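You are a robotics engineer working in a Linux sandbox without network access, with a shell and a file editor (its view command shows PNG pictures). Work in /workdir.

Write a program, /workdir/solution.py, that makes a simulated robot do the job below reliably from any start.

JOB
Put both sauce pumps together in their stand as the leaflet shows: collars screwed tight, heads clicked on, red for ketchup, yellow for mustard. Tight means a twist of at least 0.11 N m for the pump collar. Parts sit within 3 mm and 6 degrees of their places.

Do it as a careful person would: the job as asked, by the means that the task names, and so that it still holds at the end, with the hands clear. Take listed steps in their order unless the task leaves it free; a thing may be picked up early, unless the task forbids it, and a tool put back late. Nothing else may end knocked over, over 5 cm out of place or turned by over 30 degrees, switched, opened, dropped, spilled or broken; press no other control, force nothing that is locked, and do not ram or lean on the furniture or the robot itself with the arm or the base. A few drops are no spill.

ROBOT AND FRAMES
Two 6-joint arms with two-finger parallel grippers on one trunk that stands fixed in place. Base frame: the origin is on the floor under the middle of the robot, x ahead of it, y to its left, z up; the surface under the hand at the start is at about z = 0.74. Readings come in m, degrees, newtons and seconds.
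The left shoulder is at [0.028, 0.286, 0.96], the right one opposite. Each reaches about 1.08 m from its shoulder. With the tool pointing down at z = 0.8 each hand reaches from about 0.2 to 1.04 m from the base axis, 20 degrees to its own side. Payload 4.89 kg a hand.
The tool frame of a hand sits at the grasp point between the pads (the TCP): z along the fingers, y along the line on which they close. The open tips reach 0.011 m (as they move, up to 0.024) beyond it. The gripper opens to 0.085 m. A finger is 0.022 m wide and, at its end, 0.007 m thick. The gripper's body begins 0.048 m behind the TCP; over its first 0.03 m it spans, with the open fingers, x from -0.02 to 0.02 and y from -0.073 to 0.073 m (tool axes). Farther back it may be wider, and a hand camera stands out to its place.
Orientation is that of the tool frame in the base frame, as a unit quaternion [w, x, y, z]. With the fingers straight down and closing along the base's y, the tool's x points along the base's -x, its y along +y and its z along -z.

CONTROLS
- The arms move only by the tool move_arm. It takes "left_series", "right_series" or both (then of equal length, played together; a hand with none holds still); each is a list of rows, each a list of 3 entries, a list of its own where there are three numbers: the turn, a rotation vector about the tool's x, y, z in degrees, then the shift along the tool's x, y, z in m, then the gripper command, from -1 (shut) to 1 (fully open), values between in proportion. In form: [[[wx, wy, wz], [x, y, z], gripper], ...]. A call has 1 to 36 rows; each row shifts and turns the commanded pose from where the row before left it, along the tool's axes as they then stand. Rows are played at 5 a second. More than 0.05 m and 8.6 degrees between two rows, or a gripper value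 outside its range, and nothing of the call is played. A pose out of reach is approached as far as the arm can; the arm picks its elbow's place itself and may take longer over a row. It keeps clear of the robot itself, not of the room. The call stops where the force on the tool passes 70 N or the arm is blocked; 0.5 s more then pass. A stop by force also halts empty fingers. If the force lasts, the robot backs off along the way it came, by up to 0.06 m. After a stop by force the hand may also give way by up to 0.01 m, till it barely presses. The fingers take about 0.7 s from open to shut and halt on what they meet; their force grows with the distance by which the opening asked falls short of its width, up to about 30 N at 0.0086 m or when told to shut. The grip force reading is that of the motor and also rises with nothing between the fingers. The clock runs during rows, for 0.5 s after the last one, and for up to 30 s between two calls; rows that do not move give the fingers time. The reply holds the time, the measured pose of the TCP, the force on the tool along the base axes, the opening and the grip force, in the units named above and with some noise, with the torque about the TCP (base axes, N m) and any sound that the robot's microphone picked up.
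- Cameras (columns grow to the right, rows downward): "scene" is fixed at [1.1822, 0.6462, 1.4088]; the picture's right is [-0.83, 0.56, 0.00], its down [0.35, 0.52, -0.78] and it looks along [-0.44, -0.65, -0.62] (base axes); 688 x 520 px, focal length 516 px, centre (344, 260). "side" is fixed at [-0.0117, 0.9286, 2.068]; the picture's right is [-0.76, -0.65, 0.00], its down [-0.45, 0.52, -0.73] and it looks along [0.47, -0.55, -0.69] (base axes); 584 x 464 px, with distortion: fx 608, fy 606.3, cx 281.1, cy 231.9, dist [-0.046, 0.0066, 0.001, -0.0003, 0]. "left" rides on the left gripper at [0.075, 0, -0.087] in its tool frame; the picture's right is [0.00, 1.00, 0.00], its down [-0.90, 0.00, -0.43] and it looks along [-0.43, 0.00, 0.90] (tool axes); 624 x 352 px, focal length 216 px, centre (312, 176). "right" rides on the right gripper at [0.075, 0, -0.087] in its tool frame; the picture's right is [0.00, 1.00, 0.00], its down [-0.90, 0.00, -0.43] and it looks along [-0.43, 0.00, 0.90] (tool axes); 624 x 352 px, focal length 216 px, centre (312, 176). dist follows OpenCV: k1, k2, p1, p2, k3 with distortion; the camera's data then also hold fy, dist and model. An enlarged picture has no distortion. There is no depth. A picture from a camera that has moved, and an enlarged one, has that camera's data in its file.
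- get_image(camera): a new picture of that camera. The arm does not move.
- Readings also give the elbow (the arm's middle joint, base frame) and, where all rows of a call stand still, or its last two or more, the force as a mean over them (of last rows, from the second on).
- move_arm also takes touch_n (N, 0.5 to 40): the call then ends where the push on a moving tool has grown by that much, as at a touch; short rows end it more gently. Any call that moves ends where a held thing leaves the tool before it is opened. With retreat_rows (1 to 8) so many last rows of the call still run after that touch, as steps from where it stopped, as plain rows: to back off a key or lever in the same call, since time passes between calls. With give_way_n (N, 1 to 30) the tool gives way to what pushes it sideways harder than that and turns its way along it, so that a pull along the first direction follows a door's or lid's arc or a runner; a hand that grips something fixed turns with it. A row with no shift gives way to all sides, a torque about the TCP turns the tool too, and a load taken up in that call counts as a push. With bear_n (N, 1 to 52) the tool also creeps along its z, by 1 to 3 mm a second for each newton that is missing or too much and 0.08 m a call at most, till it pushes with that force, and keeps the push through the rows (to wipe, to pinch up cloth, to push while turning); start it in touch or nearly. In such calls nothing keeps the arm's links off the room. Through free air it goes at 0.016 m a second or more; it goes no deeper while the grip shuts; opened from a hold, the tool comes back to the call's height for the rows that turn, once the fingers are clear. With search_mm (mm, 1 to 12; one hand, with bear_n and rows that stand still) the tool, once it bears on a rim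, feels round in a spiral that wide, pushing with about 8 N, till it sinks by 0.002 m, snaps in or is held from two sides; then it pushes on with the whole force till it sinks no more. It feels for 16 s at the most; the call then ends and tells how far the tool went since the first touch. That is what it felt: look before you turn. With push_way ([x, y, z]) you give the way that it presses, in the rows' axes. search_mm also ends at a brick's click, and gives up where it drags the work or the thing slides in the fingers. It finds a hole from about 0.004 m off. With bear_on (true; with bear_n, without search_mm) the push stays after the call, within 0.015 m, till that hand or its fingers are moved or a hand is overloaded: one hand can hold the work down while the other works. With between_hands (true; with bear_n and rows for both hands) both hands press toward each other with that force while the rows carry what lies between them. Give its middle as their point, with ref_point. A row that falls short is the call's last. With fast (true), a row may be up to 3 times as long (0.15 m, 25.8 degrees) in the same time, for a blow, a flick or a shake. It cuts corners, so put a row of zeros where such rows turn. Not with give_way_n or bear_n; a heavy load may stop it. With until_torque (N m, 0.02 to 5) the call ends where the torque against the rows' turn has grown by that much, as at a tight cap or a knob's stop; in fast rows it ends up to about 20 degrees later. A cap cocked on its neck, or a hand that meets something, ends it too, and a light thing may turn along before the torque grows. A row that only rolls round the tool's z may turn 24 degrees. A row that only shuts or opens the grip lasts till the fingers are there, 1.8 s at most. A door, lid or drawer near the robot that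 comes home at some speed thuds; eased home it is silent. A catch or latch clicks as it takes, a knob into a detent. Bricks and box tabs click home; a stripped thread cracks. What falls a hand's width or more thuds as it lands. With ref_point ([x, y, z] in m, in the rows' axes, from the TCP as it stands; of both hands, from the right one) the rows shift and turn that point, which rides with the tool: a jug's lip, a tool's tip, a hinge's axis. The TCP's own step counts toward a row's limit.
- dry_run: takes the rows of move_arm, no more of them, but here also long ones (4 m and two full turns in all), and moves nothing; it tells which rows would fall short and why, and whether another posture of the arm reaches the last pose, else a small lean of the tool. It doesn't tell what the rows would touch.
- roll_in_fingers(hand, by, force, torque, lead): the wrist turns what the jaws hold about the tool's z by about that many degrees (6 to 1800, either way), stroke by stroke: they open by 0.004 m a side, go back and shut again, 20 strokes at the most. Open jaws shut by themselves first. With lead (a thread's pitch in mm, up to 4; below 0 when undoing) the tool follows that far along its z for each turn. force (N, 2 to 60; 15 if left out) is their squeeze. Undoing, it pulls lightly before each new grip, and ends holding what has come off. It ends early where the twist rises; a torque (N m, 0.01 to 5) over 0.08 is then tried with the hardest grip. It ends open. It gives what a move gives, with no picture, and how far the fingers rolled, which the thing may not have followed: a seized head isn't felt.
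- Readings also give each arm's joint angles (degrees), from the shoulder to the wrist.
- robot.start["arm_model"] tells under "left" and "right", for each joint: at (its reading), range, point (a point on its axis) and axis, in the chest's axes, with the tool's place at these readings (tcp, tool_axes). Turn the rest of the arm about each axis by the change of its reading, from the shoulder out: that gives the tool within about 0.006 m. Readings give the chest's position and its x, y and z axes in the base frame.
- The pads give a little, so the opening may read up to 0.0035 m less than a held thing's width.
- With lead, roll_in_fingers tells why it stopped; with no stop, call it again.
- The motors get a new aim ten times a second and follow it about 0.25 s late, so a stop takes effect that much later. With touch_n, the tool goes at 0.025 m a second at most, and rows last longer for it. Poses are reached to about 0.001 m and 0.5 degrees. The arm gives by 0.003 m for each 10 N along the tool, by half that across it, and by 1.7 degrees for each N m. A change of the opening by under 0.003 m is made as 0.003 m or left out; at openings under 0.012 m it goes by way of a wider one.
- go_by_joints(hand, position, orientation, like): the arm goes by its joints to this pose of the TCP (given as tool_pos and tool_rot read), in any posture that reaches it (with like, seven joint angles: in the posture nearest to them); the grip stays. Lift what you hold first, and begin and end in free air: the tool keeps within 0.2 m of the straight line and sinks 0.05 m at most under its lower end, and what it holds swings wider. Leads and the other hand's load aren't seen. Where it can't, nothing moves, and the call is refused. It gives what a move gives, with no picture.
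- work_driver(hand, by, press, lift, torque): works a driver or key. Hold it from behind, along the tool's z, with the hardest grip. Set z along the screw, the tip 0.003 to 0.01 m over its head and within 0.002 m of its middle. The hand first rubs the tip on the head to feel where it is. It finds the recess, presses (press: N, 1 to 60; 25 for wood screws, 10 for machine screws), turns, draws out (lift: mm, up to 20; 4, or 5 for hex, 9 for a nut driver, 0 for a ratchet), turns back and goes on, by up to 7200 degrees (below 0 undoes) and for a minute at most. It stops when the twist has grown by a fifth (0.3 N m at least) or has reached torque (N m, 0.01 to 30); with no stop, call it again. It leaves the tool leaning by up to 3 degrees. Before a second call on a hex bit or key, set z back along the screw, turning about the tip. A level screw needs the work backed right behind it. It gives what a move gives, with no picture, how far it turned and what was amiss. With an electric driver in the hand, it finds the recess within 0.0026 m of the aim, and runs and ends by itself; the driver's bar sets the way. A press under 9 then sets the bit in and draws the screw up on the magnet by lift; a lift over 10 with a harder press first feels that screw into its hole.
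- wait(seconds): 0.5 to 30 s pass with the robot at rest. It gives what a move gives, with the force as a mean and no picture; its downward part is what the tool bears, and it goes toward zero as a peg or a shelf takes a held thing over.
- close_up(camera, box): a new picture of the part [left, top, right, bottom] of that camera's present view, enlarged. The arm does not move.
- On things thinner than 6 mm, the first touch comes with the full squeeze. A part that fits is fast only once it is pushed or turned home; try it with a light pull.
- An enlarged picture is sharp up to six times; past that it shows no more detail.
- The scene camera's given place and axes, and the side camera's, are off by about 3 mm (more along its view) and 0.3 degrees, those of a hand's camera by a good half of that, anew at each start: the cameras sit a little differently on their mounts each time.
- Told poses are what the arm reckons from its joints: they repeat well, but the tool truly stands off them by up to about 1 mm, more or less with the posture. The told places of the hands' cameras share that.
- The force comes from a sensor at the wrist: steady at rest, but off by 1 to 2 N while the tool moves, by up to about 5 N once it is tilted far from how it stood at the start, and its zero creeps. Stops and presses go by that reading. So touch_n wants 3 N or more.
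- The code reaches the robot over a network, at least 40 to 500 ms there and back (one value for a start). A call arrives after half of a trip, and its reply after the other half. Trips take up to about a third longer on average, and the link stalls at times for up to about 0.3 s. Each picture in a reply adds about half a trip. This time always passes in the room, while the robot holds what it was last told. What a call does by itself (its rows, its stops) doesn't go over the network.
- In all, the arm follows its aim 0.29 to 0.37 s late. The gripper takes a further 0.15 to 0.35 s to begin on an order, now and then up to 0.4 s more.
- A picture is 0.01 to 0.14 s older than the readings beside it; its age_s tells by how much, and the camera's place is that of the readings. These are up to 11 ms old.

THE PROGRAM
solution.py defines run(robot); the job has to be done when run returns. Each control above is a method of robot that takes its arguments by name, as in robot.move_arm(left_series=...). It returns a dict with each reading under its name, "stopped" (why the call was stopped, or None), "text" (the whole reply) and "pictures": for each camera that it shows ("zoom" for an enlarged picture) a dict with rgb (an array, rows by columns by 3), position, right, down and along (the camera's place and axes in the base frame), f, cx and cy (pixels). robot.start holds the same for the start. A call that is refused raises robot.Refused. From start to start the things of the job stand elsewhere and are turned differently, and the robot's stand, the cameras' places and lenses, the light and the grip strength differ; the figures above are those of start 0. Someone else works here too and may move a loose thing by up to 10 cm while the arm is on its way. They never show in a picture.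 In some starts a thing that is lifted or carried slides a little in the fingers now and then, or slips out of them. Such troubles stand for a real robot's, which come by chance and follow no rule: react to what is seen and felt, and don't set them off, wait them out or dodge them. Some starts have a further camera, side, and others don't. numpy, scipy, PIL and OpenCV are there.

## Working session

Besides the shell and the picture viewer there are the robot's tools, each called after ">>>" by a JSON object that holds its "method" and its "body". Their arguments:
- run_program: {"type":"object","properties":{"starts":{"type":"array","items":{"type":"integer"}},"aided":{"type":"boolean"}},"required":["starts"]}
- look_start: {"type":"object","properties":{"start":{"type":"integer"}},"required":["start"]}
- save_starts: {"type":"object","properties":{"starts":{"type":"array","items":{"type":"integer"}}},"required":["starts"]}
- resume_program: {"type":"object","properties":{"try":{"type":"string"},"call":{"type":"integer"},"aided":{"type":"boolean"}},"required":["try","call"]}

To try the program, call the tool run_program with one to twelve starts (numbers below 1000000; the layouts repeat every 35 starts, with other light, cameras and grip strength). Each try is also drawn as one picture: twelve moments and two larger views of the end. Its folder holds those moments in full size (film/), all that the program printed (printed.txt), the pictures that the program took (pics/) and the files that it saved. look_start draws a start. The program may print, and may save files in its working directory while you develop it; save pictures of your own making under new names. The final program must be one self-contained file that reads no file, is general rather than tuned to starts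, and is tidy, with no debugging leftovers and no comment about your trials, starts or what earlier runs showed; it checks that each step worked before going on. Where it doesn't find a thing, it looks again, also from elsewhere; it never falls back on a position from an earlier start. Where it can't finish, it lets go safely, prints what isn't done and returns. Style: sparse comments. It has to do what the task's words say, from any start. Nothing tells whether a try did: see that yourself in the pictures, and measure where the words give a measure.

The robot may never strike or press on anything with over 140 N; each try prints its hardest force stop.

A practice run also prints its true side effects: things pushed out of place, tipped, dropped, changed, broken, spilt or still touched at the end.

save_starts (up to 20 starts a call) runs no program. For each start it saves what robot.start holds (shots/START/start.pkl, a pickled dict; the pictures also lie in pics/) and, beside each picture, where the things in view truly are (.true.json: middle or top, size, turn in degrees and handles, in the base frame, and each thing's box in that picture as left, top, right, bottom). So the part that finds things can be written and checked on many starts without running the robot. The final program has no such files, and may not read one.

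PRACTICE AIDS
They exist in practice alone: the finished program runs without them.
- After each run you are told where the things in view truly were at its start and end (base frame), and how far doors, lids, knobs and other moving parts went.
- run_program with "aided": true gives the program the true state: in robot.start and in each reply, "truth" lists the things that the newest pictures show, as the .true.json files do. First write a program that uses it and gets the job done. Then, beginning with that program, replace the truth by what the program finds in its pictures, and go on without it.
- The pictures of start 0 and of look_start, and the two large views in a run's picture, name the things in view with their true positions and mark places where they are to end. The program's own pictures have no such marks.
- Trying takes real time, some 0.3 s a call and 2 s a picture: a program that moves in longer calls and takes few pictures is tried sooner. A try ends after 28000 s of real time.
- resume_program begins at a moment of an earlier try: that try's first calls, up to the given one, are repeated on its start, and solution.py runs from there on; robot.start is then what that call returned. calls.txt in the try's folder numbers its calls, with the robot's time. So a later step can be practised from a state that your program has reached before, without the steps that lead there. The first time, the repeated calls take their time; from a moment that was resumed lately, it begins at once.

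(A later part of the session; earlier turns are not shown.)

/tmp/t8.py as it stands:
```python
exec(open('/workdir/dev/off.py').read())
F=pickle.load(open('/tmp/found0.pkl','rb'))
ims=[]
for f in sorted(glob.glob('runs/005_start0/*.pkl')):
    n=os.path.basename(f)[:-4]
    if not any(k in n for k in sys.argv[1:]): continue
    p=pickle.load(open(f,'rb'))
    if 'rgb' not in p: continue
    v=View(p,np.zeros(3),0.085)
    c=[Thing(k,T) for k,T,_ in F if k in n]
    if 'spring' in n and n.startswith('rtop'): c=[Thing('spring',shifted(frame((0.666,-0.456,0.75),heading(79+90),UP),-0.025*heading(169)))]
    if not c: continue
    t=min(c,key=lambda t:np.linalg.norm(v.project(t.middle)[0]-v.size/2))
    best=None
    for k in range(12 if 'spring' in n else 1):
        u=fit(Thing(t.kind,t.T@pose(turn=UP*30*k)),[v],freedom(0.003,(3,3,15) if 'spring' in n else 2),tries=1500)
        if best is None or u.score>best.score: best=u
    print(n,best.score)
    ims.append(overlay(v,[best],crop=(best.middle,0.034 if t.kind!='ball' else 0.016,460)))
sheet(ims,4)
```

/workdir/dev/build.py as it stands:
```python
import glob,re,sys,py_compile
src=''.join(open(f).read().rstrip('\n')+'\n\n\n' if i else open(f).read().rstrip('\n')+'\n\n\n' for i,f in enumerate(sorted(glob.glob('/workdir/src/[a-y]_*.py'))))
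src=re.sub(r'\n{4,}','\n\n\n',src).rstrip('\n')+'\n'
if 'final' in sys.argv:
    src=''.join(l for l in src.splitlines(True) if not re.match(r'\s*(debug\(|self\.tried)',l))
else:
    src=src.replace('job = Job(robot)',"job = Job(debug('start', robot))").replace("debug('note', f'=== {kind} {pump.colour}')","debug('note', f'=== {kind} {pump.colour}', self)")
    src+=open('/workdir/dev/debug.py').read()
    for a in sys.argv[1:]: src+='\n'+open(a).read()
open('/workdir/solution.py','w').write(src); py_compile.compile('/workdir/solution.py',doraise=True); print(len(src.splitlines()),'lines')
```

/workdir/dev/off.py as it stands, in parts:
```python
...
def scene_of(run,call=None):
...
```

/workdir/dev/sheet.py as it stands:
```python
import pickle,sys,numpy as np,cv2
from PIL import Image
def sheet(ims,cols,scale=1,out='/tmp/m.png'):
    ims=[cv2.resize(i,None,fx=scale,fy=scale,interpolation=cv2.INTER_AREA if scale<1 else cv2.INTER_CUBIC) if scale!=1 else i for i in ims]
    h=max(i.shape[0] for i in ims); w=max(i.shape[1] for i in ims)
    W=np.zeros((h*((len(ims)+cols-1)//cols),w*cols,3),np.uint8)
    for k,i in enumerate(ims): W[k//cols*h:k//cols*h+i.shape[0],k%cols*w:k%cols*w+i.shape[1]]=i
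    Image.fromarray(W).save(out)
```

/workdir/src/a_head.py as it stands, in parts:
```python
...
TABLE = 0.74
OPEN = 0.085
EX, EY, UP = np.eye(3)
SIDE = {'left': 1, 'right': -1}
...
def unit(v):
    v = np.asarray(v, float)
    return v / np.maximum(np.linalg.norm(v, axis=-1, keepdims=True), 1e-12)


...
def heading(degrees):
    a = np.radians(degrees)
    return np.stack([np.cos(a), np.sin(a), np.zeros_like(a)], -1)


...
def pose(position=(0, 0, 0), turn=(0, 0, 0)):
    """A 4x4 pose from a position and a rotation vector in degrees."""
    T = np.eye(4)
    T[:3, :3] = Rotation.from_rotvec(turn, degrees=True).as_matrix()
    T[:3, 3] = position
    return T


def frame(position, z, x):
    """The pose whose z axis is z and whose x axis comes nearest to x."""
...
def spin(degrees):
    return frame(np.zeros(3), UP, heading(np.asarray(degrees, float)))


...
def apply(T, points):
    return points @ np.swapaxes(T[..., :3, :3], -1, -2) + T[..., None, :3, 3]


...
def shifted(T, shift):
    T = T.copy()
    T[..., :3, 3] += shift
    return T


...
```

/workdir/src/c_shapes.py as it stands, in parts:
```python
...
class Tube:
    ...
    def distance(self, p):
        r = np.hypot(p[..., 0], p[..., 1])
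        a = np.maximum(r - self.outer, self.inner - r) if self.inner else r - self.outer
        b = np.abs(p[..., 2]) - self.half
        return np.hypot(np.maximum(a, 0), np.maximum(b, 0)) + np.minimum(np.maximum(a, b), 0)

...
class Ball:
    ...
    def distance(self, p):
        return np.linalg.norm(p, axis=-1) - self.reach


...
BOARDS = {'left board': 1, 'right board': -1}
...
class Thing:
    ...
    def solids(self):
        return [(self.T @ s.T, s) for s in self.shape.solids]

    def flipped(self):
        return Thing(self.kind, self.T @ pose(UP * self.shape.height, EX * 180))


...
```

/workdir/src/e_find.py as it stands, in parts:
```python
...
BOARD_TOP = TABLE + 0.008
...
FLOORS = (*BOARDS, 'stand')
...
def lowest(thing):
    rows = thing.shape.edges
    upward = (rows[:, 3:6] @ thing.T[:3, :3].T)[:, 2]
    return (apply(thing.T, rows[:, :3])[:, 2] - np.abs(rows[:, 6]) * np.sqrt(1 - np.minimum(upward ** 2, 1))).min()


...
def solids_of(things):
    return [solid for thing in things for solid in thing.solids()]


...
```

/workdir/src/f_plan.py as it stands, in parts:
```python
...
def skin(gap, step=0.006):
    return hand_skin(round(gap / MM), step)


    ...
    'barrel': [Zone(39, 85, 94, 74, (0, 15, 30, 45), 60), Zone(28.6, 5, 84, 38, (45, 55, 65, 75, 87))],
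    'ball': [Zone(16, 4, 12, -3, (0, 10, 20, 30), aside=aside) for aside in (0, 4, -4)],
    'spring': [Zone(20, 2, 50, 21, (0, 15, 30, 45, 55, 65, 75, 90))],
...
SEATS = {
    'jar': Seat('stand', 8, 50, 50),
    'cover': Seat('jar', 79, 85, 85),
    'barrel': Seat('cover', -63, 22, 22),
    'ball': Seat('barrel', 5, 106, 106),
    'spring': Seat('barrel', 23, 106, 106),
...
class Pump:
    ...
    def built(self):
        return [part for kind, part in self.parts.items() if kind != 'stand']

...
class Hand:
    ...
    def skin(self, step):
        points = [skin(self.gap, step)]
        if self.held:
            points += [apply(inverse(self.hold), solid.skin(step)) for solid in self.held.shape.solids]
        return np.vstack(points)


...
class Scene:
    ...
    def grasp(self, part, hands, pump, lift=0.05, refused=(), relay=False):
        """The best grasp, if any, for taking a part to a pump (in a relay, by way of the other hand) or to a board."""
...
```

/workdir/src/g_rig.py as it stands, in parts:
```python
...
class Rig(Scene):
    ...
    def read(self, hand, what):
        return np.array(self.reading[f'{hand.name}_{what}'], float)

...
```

```bash
cd /workdir && cat > dev/tmc.py <<'EOF'
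exec(open('/workdir/dev/off.py').read())
from multiprocessing import Pool
def debug(*a): pass
def stage(run,kind):
    lines=open(f'/workdir/runs/{run}/log.txt').read().split('\n')
    i=[k for k,l in enumerate(lines) if f'=== {kind} red' in l][0]
    return scene_of(run,int(lines[i+1].split()[1]))
def one(arg):
    run,kind,tilt,seed=arg; rng=np.random.default_rng(seed)
    sc=stage(run,kind); pump=sc.pumps[0]
    for h in sc.hands.values(): h.aim=frame((0.5,0.42*SIDE[h.name],1.06),-UP,-EX); h.held=None; h.gap=OPEN
    part=[t for t in sc.things if t.kind==kind][0]
    O=solids_of([t for t in sc.things if t is not part]); floors=[t for t in sc.things if t.kind in FLOORS]
    plates=[t.solids()[0] for t in floors]
    out=[]
    while len(out)<N:
        T=spin(rng.uniform(0,360))@pose(turn=EY*tilt)@spin(rng.uniform(0,360)); t=Thing(kind,T)
        p=np.r_[rng.uniform(0.58,0.98),rng.uniform(-0.55,0.55),TABLE]
        d=distance(p+UP*0.004,plates,0.2)
        if d>0.08: continue
        z=BOARD_TOP if d<0 else TABLE
        t.T=shifted(T,p*(1,1,0)-t.middle*(1,1,0)+UP*(z-lowest(t)+0.0003))
        pts=np.vstack([apply(t.T,s.skin(0.003)) for s in t.shape.solids])
        if distance(pts,O).min()<-0.0002: continue
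        if tilt>45 or kind=='ball':
            way=heading(rng.uniform(0,360)) if kind=='ball' else unit(np.cross(t.axis,UP))
            for k in range(60):
                if distance(pts+way*0.001,O).min()<-0.0002 or (distance(t.middle*(1,1,0)+UP*(TABLE+0.004)+way*0.001,plates,0.2)<0)!=(d<0): break
                pts=pts+way*0.001; t.T=shifted(t.T,way*0.001)
        part.T=t.T; H=list(sc.hands.values())
        r='direct' if sc.grasp(part,H,pump) else None
        if not r and kind=='spring' and tilt>45:
            part.T=part.flipped().T; r='direct' if sc.grasp(part,H,pump) else None
        if not r: r='move' if sc.grasp(part,H,None) else None
        near=sorted(((distance(pts,x.solids(),0.06).min(),x.kind) for x in sc.things if x is not part and not (x.kind in BOARDS and d<0 and distance(pts,x.solids()[1:],0.06).min()>0.03)))[:3]
        if not r:
            for thing in sorted([x for x in sc.things if x.kind in SEATS and x is not part and x not in [b for q in sc.pumps for b in q.built()]],key=lambda x:np.linalg.norm(x.middle-part.middle)):
                if np.linalg.norm(thing.middle-part.middle)<0.11:
                    keep=sc.things; sc.things=[x for x in keep if x is not thing]
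                    ok=sc.grasp(part,H,None); sc.things=keep
                    if ok: r='neighbour'; break
        out.append((r,'board' if d<0 else 'table',[(k,round(x*1000)) for x,k in near if x<0.05],part.middle,run))
    return kind,tilt,out
N=6
if __name__=='__main__':
    import collections
    jobs=[(run,k,t,s) for k,t in [('ball',0),('spring',90),('spring',0),('plunger',94),('plunger',0),('barrel',86),('barrel',0),('collar',0),('head',0),('cover',0)] if len(sys.argv)<2 or k in sys.argv[1:] for s,run in enumerate(['041_start85','041_start83','041_start82','036_start16','036_start17','036_start19'])]
    R=collections.defaultdict(list)
    with Pool(2) as p:
        for k,t,o in p.imap(one,jobs): R[k,t]+=o
    for k,o in R.items():
        print(k,collections.Counter(x[0] for x in o))
        for x in o:
            if x[0] is None: print('    ',*x[1:])
EOF
export OMP_NUM_THREADS=1; time python3 dev/tmc.py
```

```text
('ball', 0) Counter({'direct': 35, None: 1})
     table [('stand', 1), ('jar', 37), ('jar', 46)] [0.85 0.08 0.75] 041_start85
('spring', 90) Counter({'direct': 35, 'move': 1})
('spring', 0) Counter({'direct': 36})
('plunger', 94) Counter({'direct': 34, 'move': 2})
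('plunger', 0) Counter({'direct': 36})
('barrel', 86) Counter({'direct': 35, 'move': 1})
('barrel', 0) Counter({'direct': 36})
('collar', 0) Counter({'direct': 36})
('head', 0) Counter({'direct': 34, None: 1, 'move': 1})
     board [('stand', 0), ('jar', 7), ('jar', 17)] [ 0.7  -0.05  0.76] 041_start83
('cover', 0) Counter({'direct': 36})
real	3m14.189s
user	5m40.116s
sys	0m16.624s
```

```bash
cd /workdir && sed -i 's/^N=6/N=int(os.environ.get("N",6))/' dev/tmc.py && export OMP_NUM_THREADS=1; time N=50 python3 dev/tmc.py ball
```

```text
('ball', 0) Counter({'direct': 283, None: 7, 'neighbour': 6, 'move': 4})
     table [('stand', 1), ('jar', 37), ('jar', 46)] [0.85 0.08 0.75] 041_start85
     board [('left board', 0)] [0.77 0.45 0.76] 041_start85
     table [('stand', 0), ('jar', 26)] [0.9  0.13 0.75] 041_start82
     board [('left board', 0), ('spring', 43), ('head', 45)] [0.78 0.37 0.76] 036_start16
     board [('left board', 0), ('head', 49)] [0.78 0.36 0.76] 036_start16
     board [('stand', 0), ('jar', 7), ('jar', 33)] [ 0.74 -0.08  0.76] 036_start17
     board [('stand', 1), ('jar', 7), ('jar', 27)] [0.72 0.02 0.76] 036_start19
real	4m0.676s
user	6m47.627s
sys	0m18.331s
```

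```bash
cd /workdir && sed -i 's/for aside in (0, 4, -4)\]/for aside in (0, 4, -4, 7, -7)]/' src/f_plan.py && export OMP_NUM_THREADS=1; time N=50 python3 dev/tmc.py ball
```

```text
('ball', 0) Counter({'direct': 290, None: 5, 'neighbour': 5})
     board [('left board', 0)] [0.77 0.45 0.76] 041_start85
     board [('left board', 0), ('spring', 43), ('head', 45)] [0.78 0.37 0.76] 036_start16
     board [('left board', 0), ('head', 49)] [0.78 0.36 0.76] 036_start16
     board [('stand', 0), ('jar', 7), ('jar', 33)] [ 0.74 -0.08  0.76] 036_start17
     board [('stand', 1), ('jar', 7), ('jar', 27)] [0.72 0.02 0.76] 036_start19
real	5m40.825s
user	9m49.143s
sys	0m30.529s
```

```bash
cd /workdir && export OMP_NUM_THREADS=1 && python3 dev/t8.py 041_start83 038_start76 036_start10 038_start73 && python3 dev/build.py
```

```text
041_start83 jar 0.51 0.48t8 (0.40t90F30); cov 0.50 0.47; hea 0.56 0.41t21; bar 0.42 0.41 (0.25t85F10); col 0.40 0.38t18 (0.22t87F20); plu 0.42 0.40 (0.23t94); spr 0.39t88 0.30 (0.09); bal 0.44 0.44 (0.05F20)
038_start76 jar 0.69t8 0.51t8 (0.32t91F9); cov 0.50 0.47; hea 0.64 0.27; bar 0.40 0.38 (0.40t85F11); col 0.44 0.42 (0.24t87F11); plu 0.40 0.39 (0.27t95); spr 0.26t88 0.24 (0.10); bal 0.47 0.42 (0.03F22)
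036_start10 jar 0.60 0.41t10; cov 0.51 0.43; hea 0.67 0.32; bar 0.51 0.30 (0.27t88F11); col 0.39 0.29 (0.16t91F11); plu 0.40 0.34 (0.27t95); spr 0.30 0.25 (0.08); bal 0.32 0.31 (0.04F22)
038_start73 jar 0.61t9 0.52t10 (0.30t87); cov 0.53 0.43; hea 0.64t22 0.32; bar 0.59t86F6 0.34; col 0.42 0.36 (0.26t93F6); plu 0.48t95F6 0.36 (0.35t91F9); spr 0.37 0.29t90 (0.11); bal 0.73 0.41 (0.03F6)
2236 lines
```

>>> {"method": "run_program", "body": {"starts": [115,118,119,108,121,135,136,137,134,106], "aided": true}}

```text
start 115: the program ran to its end; ended at 1908 s after 914 calls; force stops 0; side effects: none; picture: runs/043_start115/film.png
truly, at the start (base frame, m): sauce pump stand middle [0.727, 0.018, 0.765], turned -85.0 degrees; sauce jar middle [0.893, 0.418, 0.789], turned -14.0 degrees; steel jar cover middle [0.86, 0.282, 0.759], turned -16.0 degrees; pump barrel middle [0.778, 0.399, 0.801], turned 110.0 degrees; valve ball middle [0.836, 0.186, 0.756], turned 125.0 degrees; pump spring middle [0.697, 0.258, 0.773], turned 92.0 degrees; pump plunger middle [0.775, 0.285, 0.787], turned -90.0 degrees; sauce jar middle [0.875, -0.35, 0.79], turned -70.0 degrees; steel jar cover middle [0.88, -0.225, 0.759], turned -90.0 degrees; pump barrel middle [0.678, -0.17, 0.801], turned -72.0 degrees; valve ball middle [0.727, -0.353, 0.756], turned 8.0 degrees; pump spring middle [0.784, -0.26, 0.773], turned 140.0 degrees; pump plunger middle [0.805, -0.173, 0.787], turned 37.0 degrees; pump collar middle [0.676, 0.185, 0.756], turned 73.0 degrees; red pump head middle [0.673, 0.429, 0.754], turned -156.0 degrees; pump collar middle [0.712, -0.255, 0.756], turned -129.0 degrees
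truly, at the end (base frame, m): sauce pump stand middle [0.726, 0.018, 0.765], turned -85.0 degrees; sauce jar middle [0.723, 0.079, 0.79], turned -96.0 degrees; steel jar cover middle [0.723, 0.079, 0.838], turned -90.0 degrees; pump barrel middle [0.725, 0.08, 0.817], turned 90.0 degrees; valve ball middle [0.724, 0.079, 0.777], turned 76.0 degrees; pump spring middle [0.725, 0.079, 0.812], turned 127.0 degrees; pump plunger middle [0.725, 0.079, 0.876], turned -74.0 degrees; sauce jar middle [0.732, -0.042, 0.79], turned 33.0 degrees; steel jar cover middle [0.732, -0.042, 0.838], turned -59.0 degrees; pump barrel middle [0.732, -0.042, 0.817], turned -15.0 degrees; pump spring middle [0.732, -0.041, 0.812], turned 177.0 degrees; pump plunger middle [0.732, -0.041, 0.876], turned 51.0 degrees; pump collar middle [0.725, 0.08, 0.867], turned 140.0 degrees; red pump head middle [0.708, 0.076, 0.916], turned -83.0 degrees; pump collar middle [0.732, -0.042, 0.867], turned -47.0 degrees; yellow pump head middle [0.716, -0.042, 0.916], turned -85.0 degrees
Mishap: the cover could not be taken.
Mishap: the barrel has slipped out.
Mishap: the collar is not where it was.
Mishap: the collar is not where it was.
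Mishap: the collar is not where it was.
Mishap: the collar is not where it was.
Mishap: the collar is not where it was.
Mishap: the collar is not where it was.
Mishap: the collar is not where it was.
Mishap: the collar is not where it was.
Mishap: the collar is not where it was.
Mishap: the collar is not where it was.
Mishap: the collar is not where it was.
Mishap: the collar is not where it was.
Mishap: the collar is not where it was.
Mishap: the collar is not where it was.
Mishap: the head does not sit right.
Both pumps are assembled.

start 118: the program ran to its end; ended at 965 s after 430 calls; force stops 0; side effects: none; picture: runs/043_start118/film.png
truly, at the start (base frame, m): sauce pump stand middle [0.66, -0.063, 0.765], turned 97.0 degrees; sauce jar middle [0.952, 0.355, 0.788], turned -85.0 degrees; steel jar cover middle [0.88, 0.175, 0.759], turned -90.0 degrees; pump barrel middle [0.925, 0.262, 0.801], turned 167.0 degrees; valve ball middle [0.712, 0.188, 0.756], turned 100.0 degrees; pump spring middle [0.629, 0.113, 0.75], turned 92.0 degrees; pump plunger middle [0.666, 0.216, 0.787], turned -32.0 degrees; sauce jar middle [0.915, -0.456, 0.79], turned -72.0 degrees; steel jar cover middle [0.871, -0.257, 0.759], turned -86.0 degrees; pump barrel middle [0.675, -0.379, 0.801], turned -6.0 degrees; valve ball middle [0.721, -0.29, 0.756], turned 116.0 degrees; pump spring middle [0.899, -0.36, 0.773], turned 47.0 degrees; pump plunger middle [0.821, -0.418, 0.787], turned 43.0 degrees; pump collar middle [0.763, 0.114, 0.756], turned 50.0 degrees; red pump head middle [0.787, 0.355, 0.761], turned 38.0 degrees; pump collar middle [0.645, -0.288, 0.754], turned 2.0 degrees
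truly, at the end (base frame, m): sauce pump stand middle [0.66, -0.063, 0.765], turned 97.0 degrees; sauce jar middle [0.669, -0.122, 0.79], turned -165.0 degrees; steel jar cover middle [0.668, -0.121, 0.838], turned -151.0 degrees; pump barrel middle [0.668, -0.122, 0.817], turned -1.0 degrees; valve ball middle [0.668, -0.122, 0.777], turned 149.0 degrees; pump spring middle [0.668, -0.121, 0.812], turned -143.0 degrees; pump plunger middle [0.668, -0.121, 0.876], turned -62.0 degrees; sauce jar middle [0.654, -0.003, 0.79], turned -57.0 degrees; steel jar cover middle [0.654, -0.003, 0.838], turned 4.0 degrees; pump barrel middle [0.652, -0.003, 0.817], turned 0.0 degrees; valve ball middle [0.653, -0.003, 0.777], turned -13.0 degrees; pump spring middle [0.652, -0.003, 0.812], turned 70.0 degrees; pump plunger middle [0.653, -0.003, 0.876], turned 86.0 degrees; pump collar middle [0.668, -0.122, 0.867], turned -1.0 degrees; red pump head middle [0.685, -0.118, 0.916], turned 97.0 degrees; pump collar middle [0.652, -0.003, 0.867], turned 23.0 degrees
Mishap: the cover could not be taken.
Mishap: the collar is not down and tight.
Both pumps are assembled.

start 119: the program ran to its end; ended at 985 s after 436 calls; force stops 0; side effects: none; picture: runs/043_start119/film.png
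truly, at the start (base frame, m): sauce pump stand middle [0.763, 0.097, 0.765], turned -91.0 degrees; sauce jar middle [0.901, 0.479, 0.79], turned 0.0 degrees; steel jar cover middle [0.88, 0.325, 0.759], turned -90.0 degrees; pump barrel middle [0.714, 0.37, 0.801], turned 22.0 degrees; valve ball middle [0.718, 0.429, 0.756], turned -155.0 degrees; pump spring middle [0.774, 0.28, 0.773], turned 125.0 degrees; pump plunger middle [0.807, 0.41, 0.787], turned 152.0 degrees; sauce jar middle [0.89, -0.297, 0.79], turned 9.0 degrees; steel jar cover middle [0.887, -0.101, 0.759], turned 85.0 degrees; pump barrel middle [0.774, -0.326, 0.793], turned -15.0 degrees; valve ball middle [0.698, -0.078, 0.756], turned -78.0 degrees; pump spring middle [0.628, -0.114, 0.75], turned 82.0 degrees; pump plunger middle [0.72, -0.21, 0.787], turned -74.0 degrees; pump collar middle [0.665, 0.261, 0.754], turned 155.0 degrees; red pump head middle [0.755, 0.53, 0.754], turned 175.0 degrees; pump collar middle [0.756, -0.067, 0.756], turned 96.0 degrees
truly, at the end (base frame, m): sauce pump stand middle [0.763, 0.097, 0.765], turned -91.0 degrees; sauce jar middle [0.765, 0.158, 0.79], turned -72.0 degrees; steel jar cover middle [0.765, 0.157, 0.838], turned -121.0 degrees; pump barrel middle [0.765, 0.156, 0.817], turned -40.0 degrees; valve ball middle [0.765, 0.157, 0.777], turned -175.0 degrees; pump spring middle [0.765, 0.157, 0.812], turned -132.0 degrees; pump plunger middle [0.765, 0.157, 0.876], turned 98.0 degrees; sauce jar middle [0.761, 0.037, 0.79], turned 98.0 degrees; steel jar cover middle [0.761, 0.037, 0.838], turned -157.0 degrees; pump barrel middle [0.761, 0.036, 0.817], turned 1.0 degrees; valve ball middle [0.761, 0.037, 0.777], turned -121.0 degrees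; pump spring middle [0.762, 0.037, 0.812], turned -46.0 degrees; pump plunger middle [0.762, 0.037, 0.876], turned -14.0 degrees; pump collar middle [0.765, 0.156, 0.867], turned -137.0 degrees; red pump head middle [0.749, 0.157, 0.916], turned -91.0 degrees; pump collar middle [0.761, 0.036, 0.867], turned 179.0 degrees
Mishap: the cover could not be taken.
Both pumps are assembled.

start 108: the program ran to its end; ended at 953 s after 405 calls; force stops 0; side effects: none; picture: runs/043_start108/film.png
truly, at the start (base frame, m): sauce pump stand middle [0.811, 0.009, 0.765], turned -88.0 degrees; sauce jar middle [0.959, 0.417, 0.789], turned 152.0 degrees; steel jar cover middle [0.93, 0.225, 0.759], turned -90.0 degrees; pump barrel middle [0.825, 0.36, 0.801], turned -90.0 degrees; valve ball middle [0.853, 0.237, 0.756], turned -38.0 degrees; pump spring middle [0.715, 0.138, 0.75], turned 0.0 degrees; pump plunger middle [0.859, 0.304, 0.787], turned 40.0 degrees; sauce jar middle [0.998, -0.391, 0.789], turned 127.0 degrees; steel jar cover middle [0.93, -0.225, 0.759], turned -90.0 degrees; pump barrel middle [0.647, -0.234, 0.758], turned 111.0 degrees; valve ball middle [0.76, -0.154, 0.748], turned 2.0 degrees; pump spring middle [0.884, -0.394, 0.773], turned 22.0 degrees; pump plunger middle [0.646, -0.272, 0.748], turned -82.0 degrees; pump collar middle [0.738, 0.269, 0.756], turned 26.0 degrees; red pump head middle [0.74, 0.425, 0.754], turned -153.0 degrees; pump collar middle [0.75, -0.28, 0.756], turned -90.0 degrees
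truly, at the end (base frame, m): sauce pump stand middle [0.811, 0.009, 0.765], turned -88.0 degrees; sauce jar middle [0.81, 0.069, 0.79], turned 50.0 degrees; steel jar cover middle [0.811, 0.069, 0.838], turned -74.0 degrees; pump barrel middle [0.81, 0.069, 0.817], turned -98.0 degrees; valve ball middle [0.811, 0.069, 0.777], turned 78.0 degrees; pump spring middle [0.81, 0.069, 0.812], turned -76.0 degrees; pump plunger middle [0.81, 0.068, 0.876], turned 5.0 degrees; sauce jar middle [0.812, -0.052, 0.79], turned 155.0 degrees; steel jar cover middle [0.812, -0.051, 0.838], turned -90.0 degrees; pump barrel middle [0.812, -0.051, 0.817], turned 2.0 degrees; valve ball middle [0.813, -0.051, 0.777], turned -87.0 degrees; pump spring middle [0.812, -0.051, 0.812], turned 130.0 degrees; pump plunger middle [0.812, -0.051, 0.876], turned 166.0 degrees; pump collar middle [0.81, 0.069, 0.867], turned 51.0 degrees; red pump head middle [0.794, 0.067, 0.916], turned -89.0 degrees; pump collar middle [0.812, -0.051, 0.867], turned -141.0 degrees
Both pumps are assembled.

start 121: the program ran to its end; ended at 1103 s after 454 calls; force stops 0; side effects: none; picture: runs/043_start121/film.png
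truly, at the start (base frame, m): sauce pump stand middle [0.669, 0.011, 0.765], turned -78.0 degrees; sauce jar middle [0.948, 0.349, 0.789], turned -115.0 degrees; steel jar cover middle [0.88, 0.225, 0.759], turned -90.0 degrees; pump barrel middle [0.662, 0.455, 0.758], turned 42.0 degrees; valve ball middle [0.7, 0.176, 0.756], turned 41.0 degrees; pump spring middle [0.808, 0.437, 0.75], turned 12.0 degrees; pump plunger middle [0.809, 0.208, 0.787], turned 50.0 degrees; sauce jar middle [0.915, -0.377, 0.79], turned -10.0 degrees; steel jar cover middle [0.881, -0.226, 0.759], turned -91.0 degrees; pump barrel middle [0.793, -0.459, 0.758], turned 177.0 degrees; valve ball middle [0.808, -0.319, 0.756], turned 85.0 degrees; pump spring middle [0.775, -0.165, 0.773], turned -76.0 degrees; pump plunger middle [0.646, -0.111, 0.754], turned -2.0 degrees; pump collar middle [0.718, 0.241, 0.756], turned 159.0 degrees; red pump head middle [0.693, 0.355, 0.759], turned -90.0 degrees; pump collar middle [0.65, -0.279, 0.755], turned -19.0 degrees
truly, at the end (base frame, m): sauce pump stand middle [0.669, 0.011, 0.765], turned -78.0 degrees; sauce jar middle [0.658, 0.07, 0.79], turned -168.0 degrees; steel jar cover middle [0.658, 0.069, 0.838], turned -88.0 degrees; pump barrel middle [0.657, 0.068, 0.817], turned 91.0 degrees; valve ball middle [0.657, 0.068, 0.777], turned 86.0 degrees; pump spring middle [0.657, 0.068, 0.812], turned -56.0 degrees; pump plunger middle [0.657, 0.068, 0.876], turned 34.0 degrees; sauce jar middle [0.682, -0.049, 0.79], turned 94.0 degrees; steel jar cover middle [0.682, -0.048, 0.838], turned -93.0 degrees; pump barrel middle [0.681, -0.048, 0.817], turned -112.0 degrees; valve ball middle [0.681, -0.048, 0.777], turned 173.0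 degrees; pump spring middle [0.681, -0.048, 0.812], turned -94.0 degrees; pump plunger middle [0.682, -0.048, 0.876], turned -65.0 degrees; pump collar middle [0.657, 0.068, 0.867], turned 48.0 degrees; red pump head middle [0.641, 0.063, 0.916], turned -78.0 degrees; pump collar middle [0.681, -0.048, 0.867], turned -54.0 degrees
Mishap: the plunger cannot be taken as it lies.
Both pumps are assembled.

start 135: the program ran to its end; ended at 1107 s after 468 calls; force stops 0; side effects: none; picture: runs/043_start135/film.png
truly, at the start (base frame, m): sauce pump stand middle [0.873, 0.057, 0.765], turned 84.0 degrees; sauce jar middle [0.635, -0.304, 0.79], turned -87.0 degrees; steel jar cover middle [0.67, -0.175, 0.759], turned 90.0 degrees; pump barrel middle [0.775, -0.31, 0.801], turned 90.0 degrees; valve ball middle [0.81, -0.168, 0.756], turned 77.0 degrees; pump spring middle [0.837, -0.224, 0.773], turned 19.0 degrees; pump plunger middle [0.724, -0.422, 0.748], turned -170.0 degrees; sauce jar middle [0.639, 0.413, 0.79], turned -26.0 degrees; steel jar cover middle [0.67, 0.275, 0.759], turned 90.0 degrees; pump barrel middle [0.856, 0.238, 0.801], turned 170.0 degrees; valve ball middle [0.74, 0.275, 0.756], turned 67.0 degrees; pump spring middle [0.862, 0.409, 0.773], turned -105.0 degrees; pump plunger middle [0.744, 0.514, 0.748], turned 10.0 degrees; pump collar middle [0.883, -0.162, 0.756], turned -130.0 degrees; red pump head middle [0.828, -0.328, 0.759], turned -179.0 degrees; pump collar middle [0.805, 0.465, 0.754], turned -93.0 degrees
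truly, at the end (base frame, m): sauce pump stand middle [0.873, 0.057, 0.765], turned 84.0 degrees; sauce jar middle [0.866, -0.002, 0.79], turned 48.0 degrees; steel jar cover middle [0.866, -0.002, 0.838], turned 165.0 degrees; pump barrel middle [0.866, -0.002, 0.817], turned 149.0 degrees; valve ball middle [0.866, -0.002, 0.777], turned 87.0 degrees; pump spring middle [0.866, -0.001, 0.812], turned 40.0 degrees; pump plunger middle [0.867, -0.001, 0.876], turned -123.0 degrees; sauce jar middle [0.881, 0.117, 0.79], turned -103.0 degrees; steel jar cover middle [0.881, 0.117, 0.838], turned 104.0 degrees; pump barrel middle [0.88, 0.117, 0.817], turned 110.0 degrees; valve ball middle [0.88, 0.117, 0.777], turned -9.0 degrees; pump spring middle [0.88, 0.117, 0.812], turned 171.0 degrees; pump plunger middle [0.881, 0.117, 0.876], turned 169.0 degrees; pump collar middle [0.866, -0.002, 0.867], turned -128.0 degrees; red pump head middle [0.883, -0.002, 0.916], turned 83.0 degrees; pump collar middle [0.88, 0.117, 0.867], turned -52.0 degrees
Both pumps are assembled.

start 136: the program ran to its end; ended at 1869 s after 914 calls; force stops 0; side effects: none; picture: runs/043_start136/film.png
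truly, at the start (base frame, m): sauce pump stand middle [0.765, 0.01, 0.765], turned -94.0 degrees; sauce jar middle [0.944, 0.403, 0.79], turned 67.0 degrees; steel jar cover middle [0.88, 0.225, 0.759], turned -90.0 degrees; pump barrel middle [0.612, 0.326, 0.758], turned -143.0 degrees; valve ball middle [0.811, 0.23, 0.756], turned -174.0 degrees; pump spring middle [0.736, 0.318, 0.773], turned -176.0 degrees; pump plunger middle [0.807, 0.35, 0.787], turned 13.0 degrees; sauce jar middle [0.926, -0.408, 0.79], turned 3.0 degrees; steel jar cover middle [0.846, -0.196, 0.759], turned 1.0 degrees; pump barrel middle [0.695, -0.158, 0.801], turned -118.0 degrees; valve ball middle [0.791, -0.31, 0.756], turned -71.0 degrees; pump spring middle [0.667, -0.418, 0.765], turned 73.0 degrees; pump plunger middle [0.73, -0.387, 0.787], turned -3.0 degrees; pump collar middle [0.65, 0.163, 0.753], turned -51.0 degrees; red pump head middle [0.647, 0.362, 0.759], turned -77.0 degrees; pump collar middle [0.701, -0.271, 0.756], turned -90.0 degrees
truly, at the end (base frame, m): sauce pump stand middle [0.765, 0.01, 0.765], turned -94.0 degrees; sauce jar middle [0.77, 0.07, 0.79], turned 15.0 degrees; steel jar cover middle [0.769, 0.071, 0.838], turned -75.0 degrees; pump barrel middle [0.77, 0.07, 0.817], turned 105.0 degrees; valve ball middle [0.77, 0.07, 0.777], turned 137.0 degrees; pump spring middle [0.736, 0.318, 0.773], turned -176.0 degrees; pump plunger middle [0.807, 0.35, 0.787], turned 13.0 degrees; sauce jar middle [0.762, -0.05, 0.79], turned 109.0 degrees; steel jar cover middle [0.761, -0.05, 0.838], turned -29.0 degrees; pump barrel middle [0.761, -0.05, 0.817], turned -135.0 degrees; valve ball middle [0.791, -0.31, 0.756], turned -71.0 degrees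; pump spring middle [0.667, -0.418, 0.765], turned 73.0 degrees; pump plunger middle [0.73, -0.386, 0.787], turned -3.0 degrees; pump collar middle [0.65, 0.163, 0.753], turned -51.0 degrees; red pump head middle [0.647, 0.362, 0.759], turned -77.0 degrees; pump collar middle [0.701, -0.271, 0.756], turned -90.0 degrees
Mishap: the ball is not where it was.
Mishap: the ball is not where it was.
Mishap: the ball could not be taken.
Mishap: the ball could not be taken.
Mishap: the ball could not be taken.
Mishap: the ball could not be taken.
Mishap: the ball could not be taken.
Mishap: the ball could not be taken.
Mishap: the ball could not be taken.
Mishap: the ball could not be taken.
Mishap: the ball could not be taken.
Mishap: the ball could not be taken.
Mishap: the ball could not be taken.
Mishap: the ball could not be taken.
Stopped: too many mishaps.
Not done on the red pump: put on the spring, put on the plunger, put on the collar, put on the head, tighten the collar.
Not done on the yellow pump: put on the ball, put on the spring, put on the plunger, put on the collar, put on the head, tighten the collar.

start 137: the program ran to its end; ended at 917 s after 388 calls; force stops 0; side effects: none; picture: runs/043_start137/film.png
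truly, at the start (base frame, m): sauce pump stand middle [0.761, 0.001, 0.765], turned -96.0 degrees; sauce jar middle [0.965, 0.374, 0.79], turned -46.0 degrees; steel jar cover middle [0.93, 0.225, 0.759], turned -90.0 degrees; pump barrel middle [0.652, 0.34, 0.758], turned 159.0 degrees; valve ball middle [0.784, 0.171, 0.756], turned -144.0 degrees; pump spring middle [0.837, 0.242, 0.773], turned -100.0 degrees; pump plunger middle [0.853, 0.193, 0.787], turned -82.0 degrees; sauce jar middle [0.981, -0.365, 0.79], turned -130.0 degrees; steel jar cover middle [0.93, -0.225, 0.759], turned -90.0 degrees; pump barrel middle [0.761, -0.461, 0.758], turned 105.0 degrees; valve ball middle [0.783, -0.397, 0.756], turned 134.0 degrees; pump spring middle [0.708, -0.197, 0.773], turned 42.0 degrees; pump plunger middle [0.853, -0.165, 0.787], turned -85.0 degrees; pump collar middle [0.735, 0.235, 0.756], turned 104.0 degrees; red pump head middle [0.684, 0.393, 0.753], turned -126.0 degrees; pump collar middle [0.779, -0.224, 0.756], turned -96.0 degrees
truly, at the end (base frame, m): sauce pump stand middle [0.761, 0.001, 0.765], turned -96.0 degrees; sauce jar middle [0.768, 0.061, 0.79], turned -122.0 degrees; steel jar cover middle [0.768, 0.06, 0.838], turned -135.0 degrees; pump barrel middle [0.767, 0.06, 0.817], turned -149.0 degrees; valve ball middle [0.767, 0.06, 0.777], turned 155.0 degrees; pump spring middle [0.767, 0.06, 0.812], turned -76.0 degrees; pump plunger middle [0.768, 0.059, 0.876], turned -115.0 degrees; sauce jar middle [0.753, -0.06, 0.79], turned -25.0 degrees; steel jar cover middle [0.753, -0.059, 0.838], turned -75.0 degrees; pump barrel middle [0.753, -0.059, 0.817], turned -166.0 degrees; valve ball middle [0.754, -0.059, 0.777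], turned -108.0 degrees; pump spring middle [0.753, -0.059, 0.812], turned 10.0 degrees; pump plunger middle [0.754, -0.06, 0.876], turned -118.0 degrees; pump collar middle [0.767, 0.06, 0.867], turned 142.0 degrees; red pump head middle [0.751, 0.061, 0.915], turned -98.0 degrees; pump collar middle [0.753, -0.059, 0.867], turned -64.0 degrees
Both pumps are assembled.

start 134: the program ran to its end; ended at 1007 s after 420 calls; force stops 0; side effects: none; picture: runs/043_start134/film.png
truly, at the start (base frame, m): sauce pump stand middle [0.671, -0.018, 0.765], turned -178.0 degrees; sauce jar middle [0.888, 0.381, 0.79], turned 145.0 degrees; steel jar cover middle [0.88, 0.225, 0.759], turned -90.0 degrees; pump barrel middle [0.775, 0.36, 0.801], turned -90.0 degrees; valve ball middle [0.69, 0.314, 0.756], turned -22.0 degrees; pump spring middle [0.75, 0.291, 0.773], turned 62.0 degrees; pump plunger middle [0.658, 0.457, 0.748], turned 16.0 degrees; sauce jar middle [0.918, -0.403, 0.79], turned -132.0 degrees; steel jar cover middle [0.88, -0.225, 0.759], turned -90.0 degrees; pump barrel middle [0.775, -0.36, 0.801], turned -90.0 degrees; valve ball middle [0.666, -0.153, 0.748], turned 143.0 degrees; pump spring middle [0.705, -0.121, 0.75], turned 173.0 degrees; pump plunger middle [0.785, -0.111, 0.752], turned 176.0 degrees; pump collar middle [0.65, 0.233, 0.755], turned -6.0 degrees; red pump head middle [0.693, 0.355, 0.759], turned -90.0 degrees; pump collar middle [0.674, -0.26, 0.756], turned 6.0 degrees
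truly, at the end (base frame, m): sauce pump stand middle [0.671, -0.018, 0.765], turned -178.0 degrees; sauce jar middle [0.731, -0.016, 0.79], turned 56.0 degrees; steel jar cover middle [0.731, -0.017, 0.838], turned 0.0 degrees; pump barrel middle [0.731, -0.015, 0.817], turned 0.0 degrees; valve ball middle [0.732, -0.015, 0.777], turned -111.0 degrees; pump spring middle [0.731, -0.016, 0.812], turned 127.0 degrees; pump plunger middle [0.731, -0.016, 0.876], turned 135.0 degrees; sauce jar middle [0.612, -0.022, 0.79], turned -28.0 degrees; steel jar cover middle [0.612, -0.022, 0.838], turned -76.0 degrees; pump barrel middle [0.611, -0.021, 0.817], turned -50.0 degrees; valve ball middle [0.611, -0.021, 0.777], turned 67.0 degrees; pump spring middle [0.611, -0.021, 0.812], turned -113.0 degrees; pump plunger middle [0.611, -0.021, 0.876], turned -126.0 degrees; pump collar middle [0.731, -0.015, 0.867], turned -33.0 degrees; red pump head middle [0.731, 0.0, 0.916], turned -179.0 degrees; pump collar middle [0.611, -0.021, 0.867], turned 140.0 degrees
Mishap: the collar is not where it was.
Both pumps are assembled.

start 106: the program ran to its end; ended at 890 s after 392 calls; force stops 0; side effects: none; picture: runs/043_start106/film.png
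truly, at the start (base frame, m): sauce pump stand middle [0.654, -0.062, 0.765], turned -94.0 degrees; sauce jar middle [0.917, 0.373, 0.789], turned -56.0 degrees; steel jar cover middle [0.88, 0.175, 0.759], turned -90.0 degrees; pump barrel middle [0.792, 0.354, 0.801], turned -56.0 degrees; valve ball middle [0.725, 0.271, 0.756], turned -13.0 degrees; pump spring middle [0.675, 0.252, 0.773], turned -26.0 degrees; pump plunger middle [0.779, 0.118, 0.787], turned -5.0 degrees; sauce jar middle [0.873, -0.398, 0.79], turned -128.0 degrees; steel jar cover middle [0.847, -0.219, 0.759], turned -78.0 degrees; pump barrel middle [0.775, -0.41, 0.801], turned -90.0 degrees; valve ball middle [0.563, -0.316, 0.748], turned 132.0 degrees; pump spring middle [0.765, -0.22, 0.773], turned 159.0 degrees; pump plunger middle [0.715, -0.24, 0.787], turned -63.0 degrees; pump collar middle [0.73, 0.119, 0.756], turned 178.0 degrees; red pump head middle [0.709, 0.382, 0.753], turned -139.0 degrees; pump collar middle [0.716, -0.333, 0.756], turned 77.0 degrees
truly, at the end (base frame, m): sauce pump stand middle [0.654, -0.062, 0.765], turned -94.0 degrees; sauce jar middle [0.659, -0.001, 0.79], turned -138.0 degrees; steel jar cover middle [0.66, -0.001, 0.838], turned -135.0 degrees; pump barrel middle [0.659, -0.002, 0.817], turned -59.0 degrees; valve ball middle [0.66, -0.002, 0.777], turned -36.0 degrees; pump spring middle [0.659, -0.002, 0.812], turned -2.0 degrees; pump plunger middle [0.66, -0.002, 0.876], turned -79.0 degrees; sauce jar middle [0.651, -0.123, 0.79], turned -7.0 degrees; steel jar cover middle [0.652, -0.122, 0.838], turned -78.0 degrees; pump barrel middle [0.651, -0.122, 0.817], turned -73.0 degrees; valve ball middle [0.651, -0.123, 0.777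], turned 53.0 degrees; pump spring middle [0.651, -0.123, 0.812], turned -126.0 degrees; pump plunger middle [0.651, -0.123, 0.876], turned -66.0 degrees; pump collar middle [0.659, -0.002, 0.867], turned -174.0 degrees; red pump head middle [0.643, -0.001, 0.916], turned -93.0 degrees; pump collar middle [0.651, -0.122, 0.867], turned 113.0 degrees
Both pumps are assembled.
```

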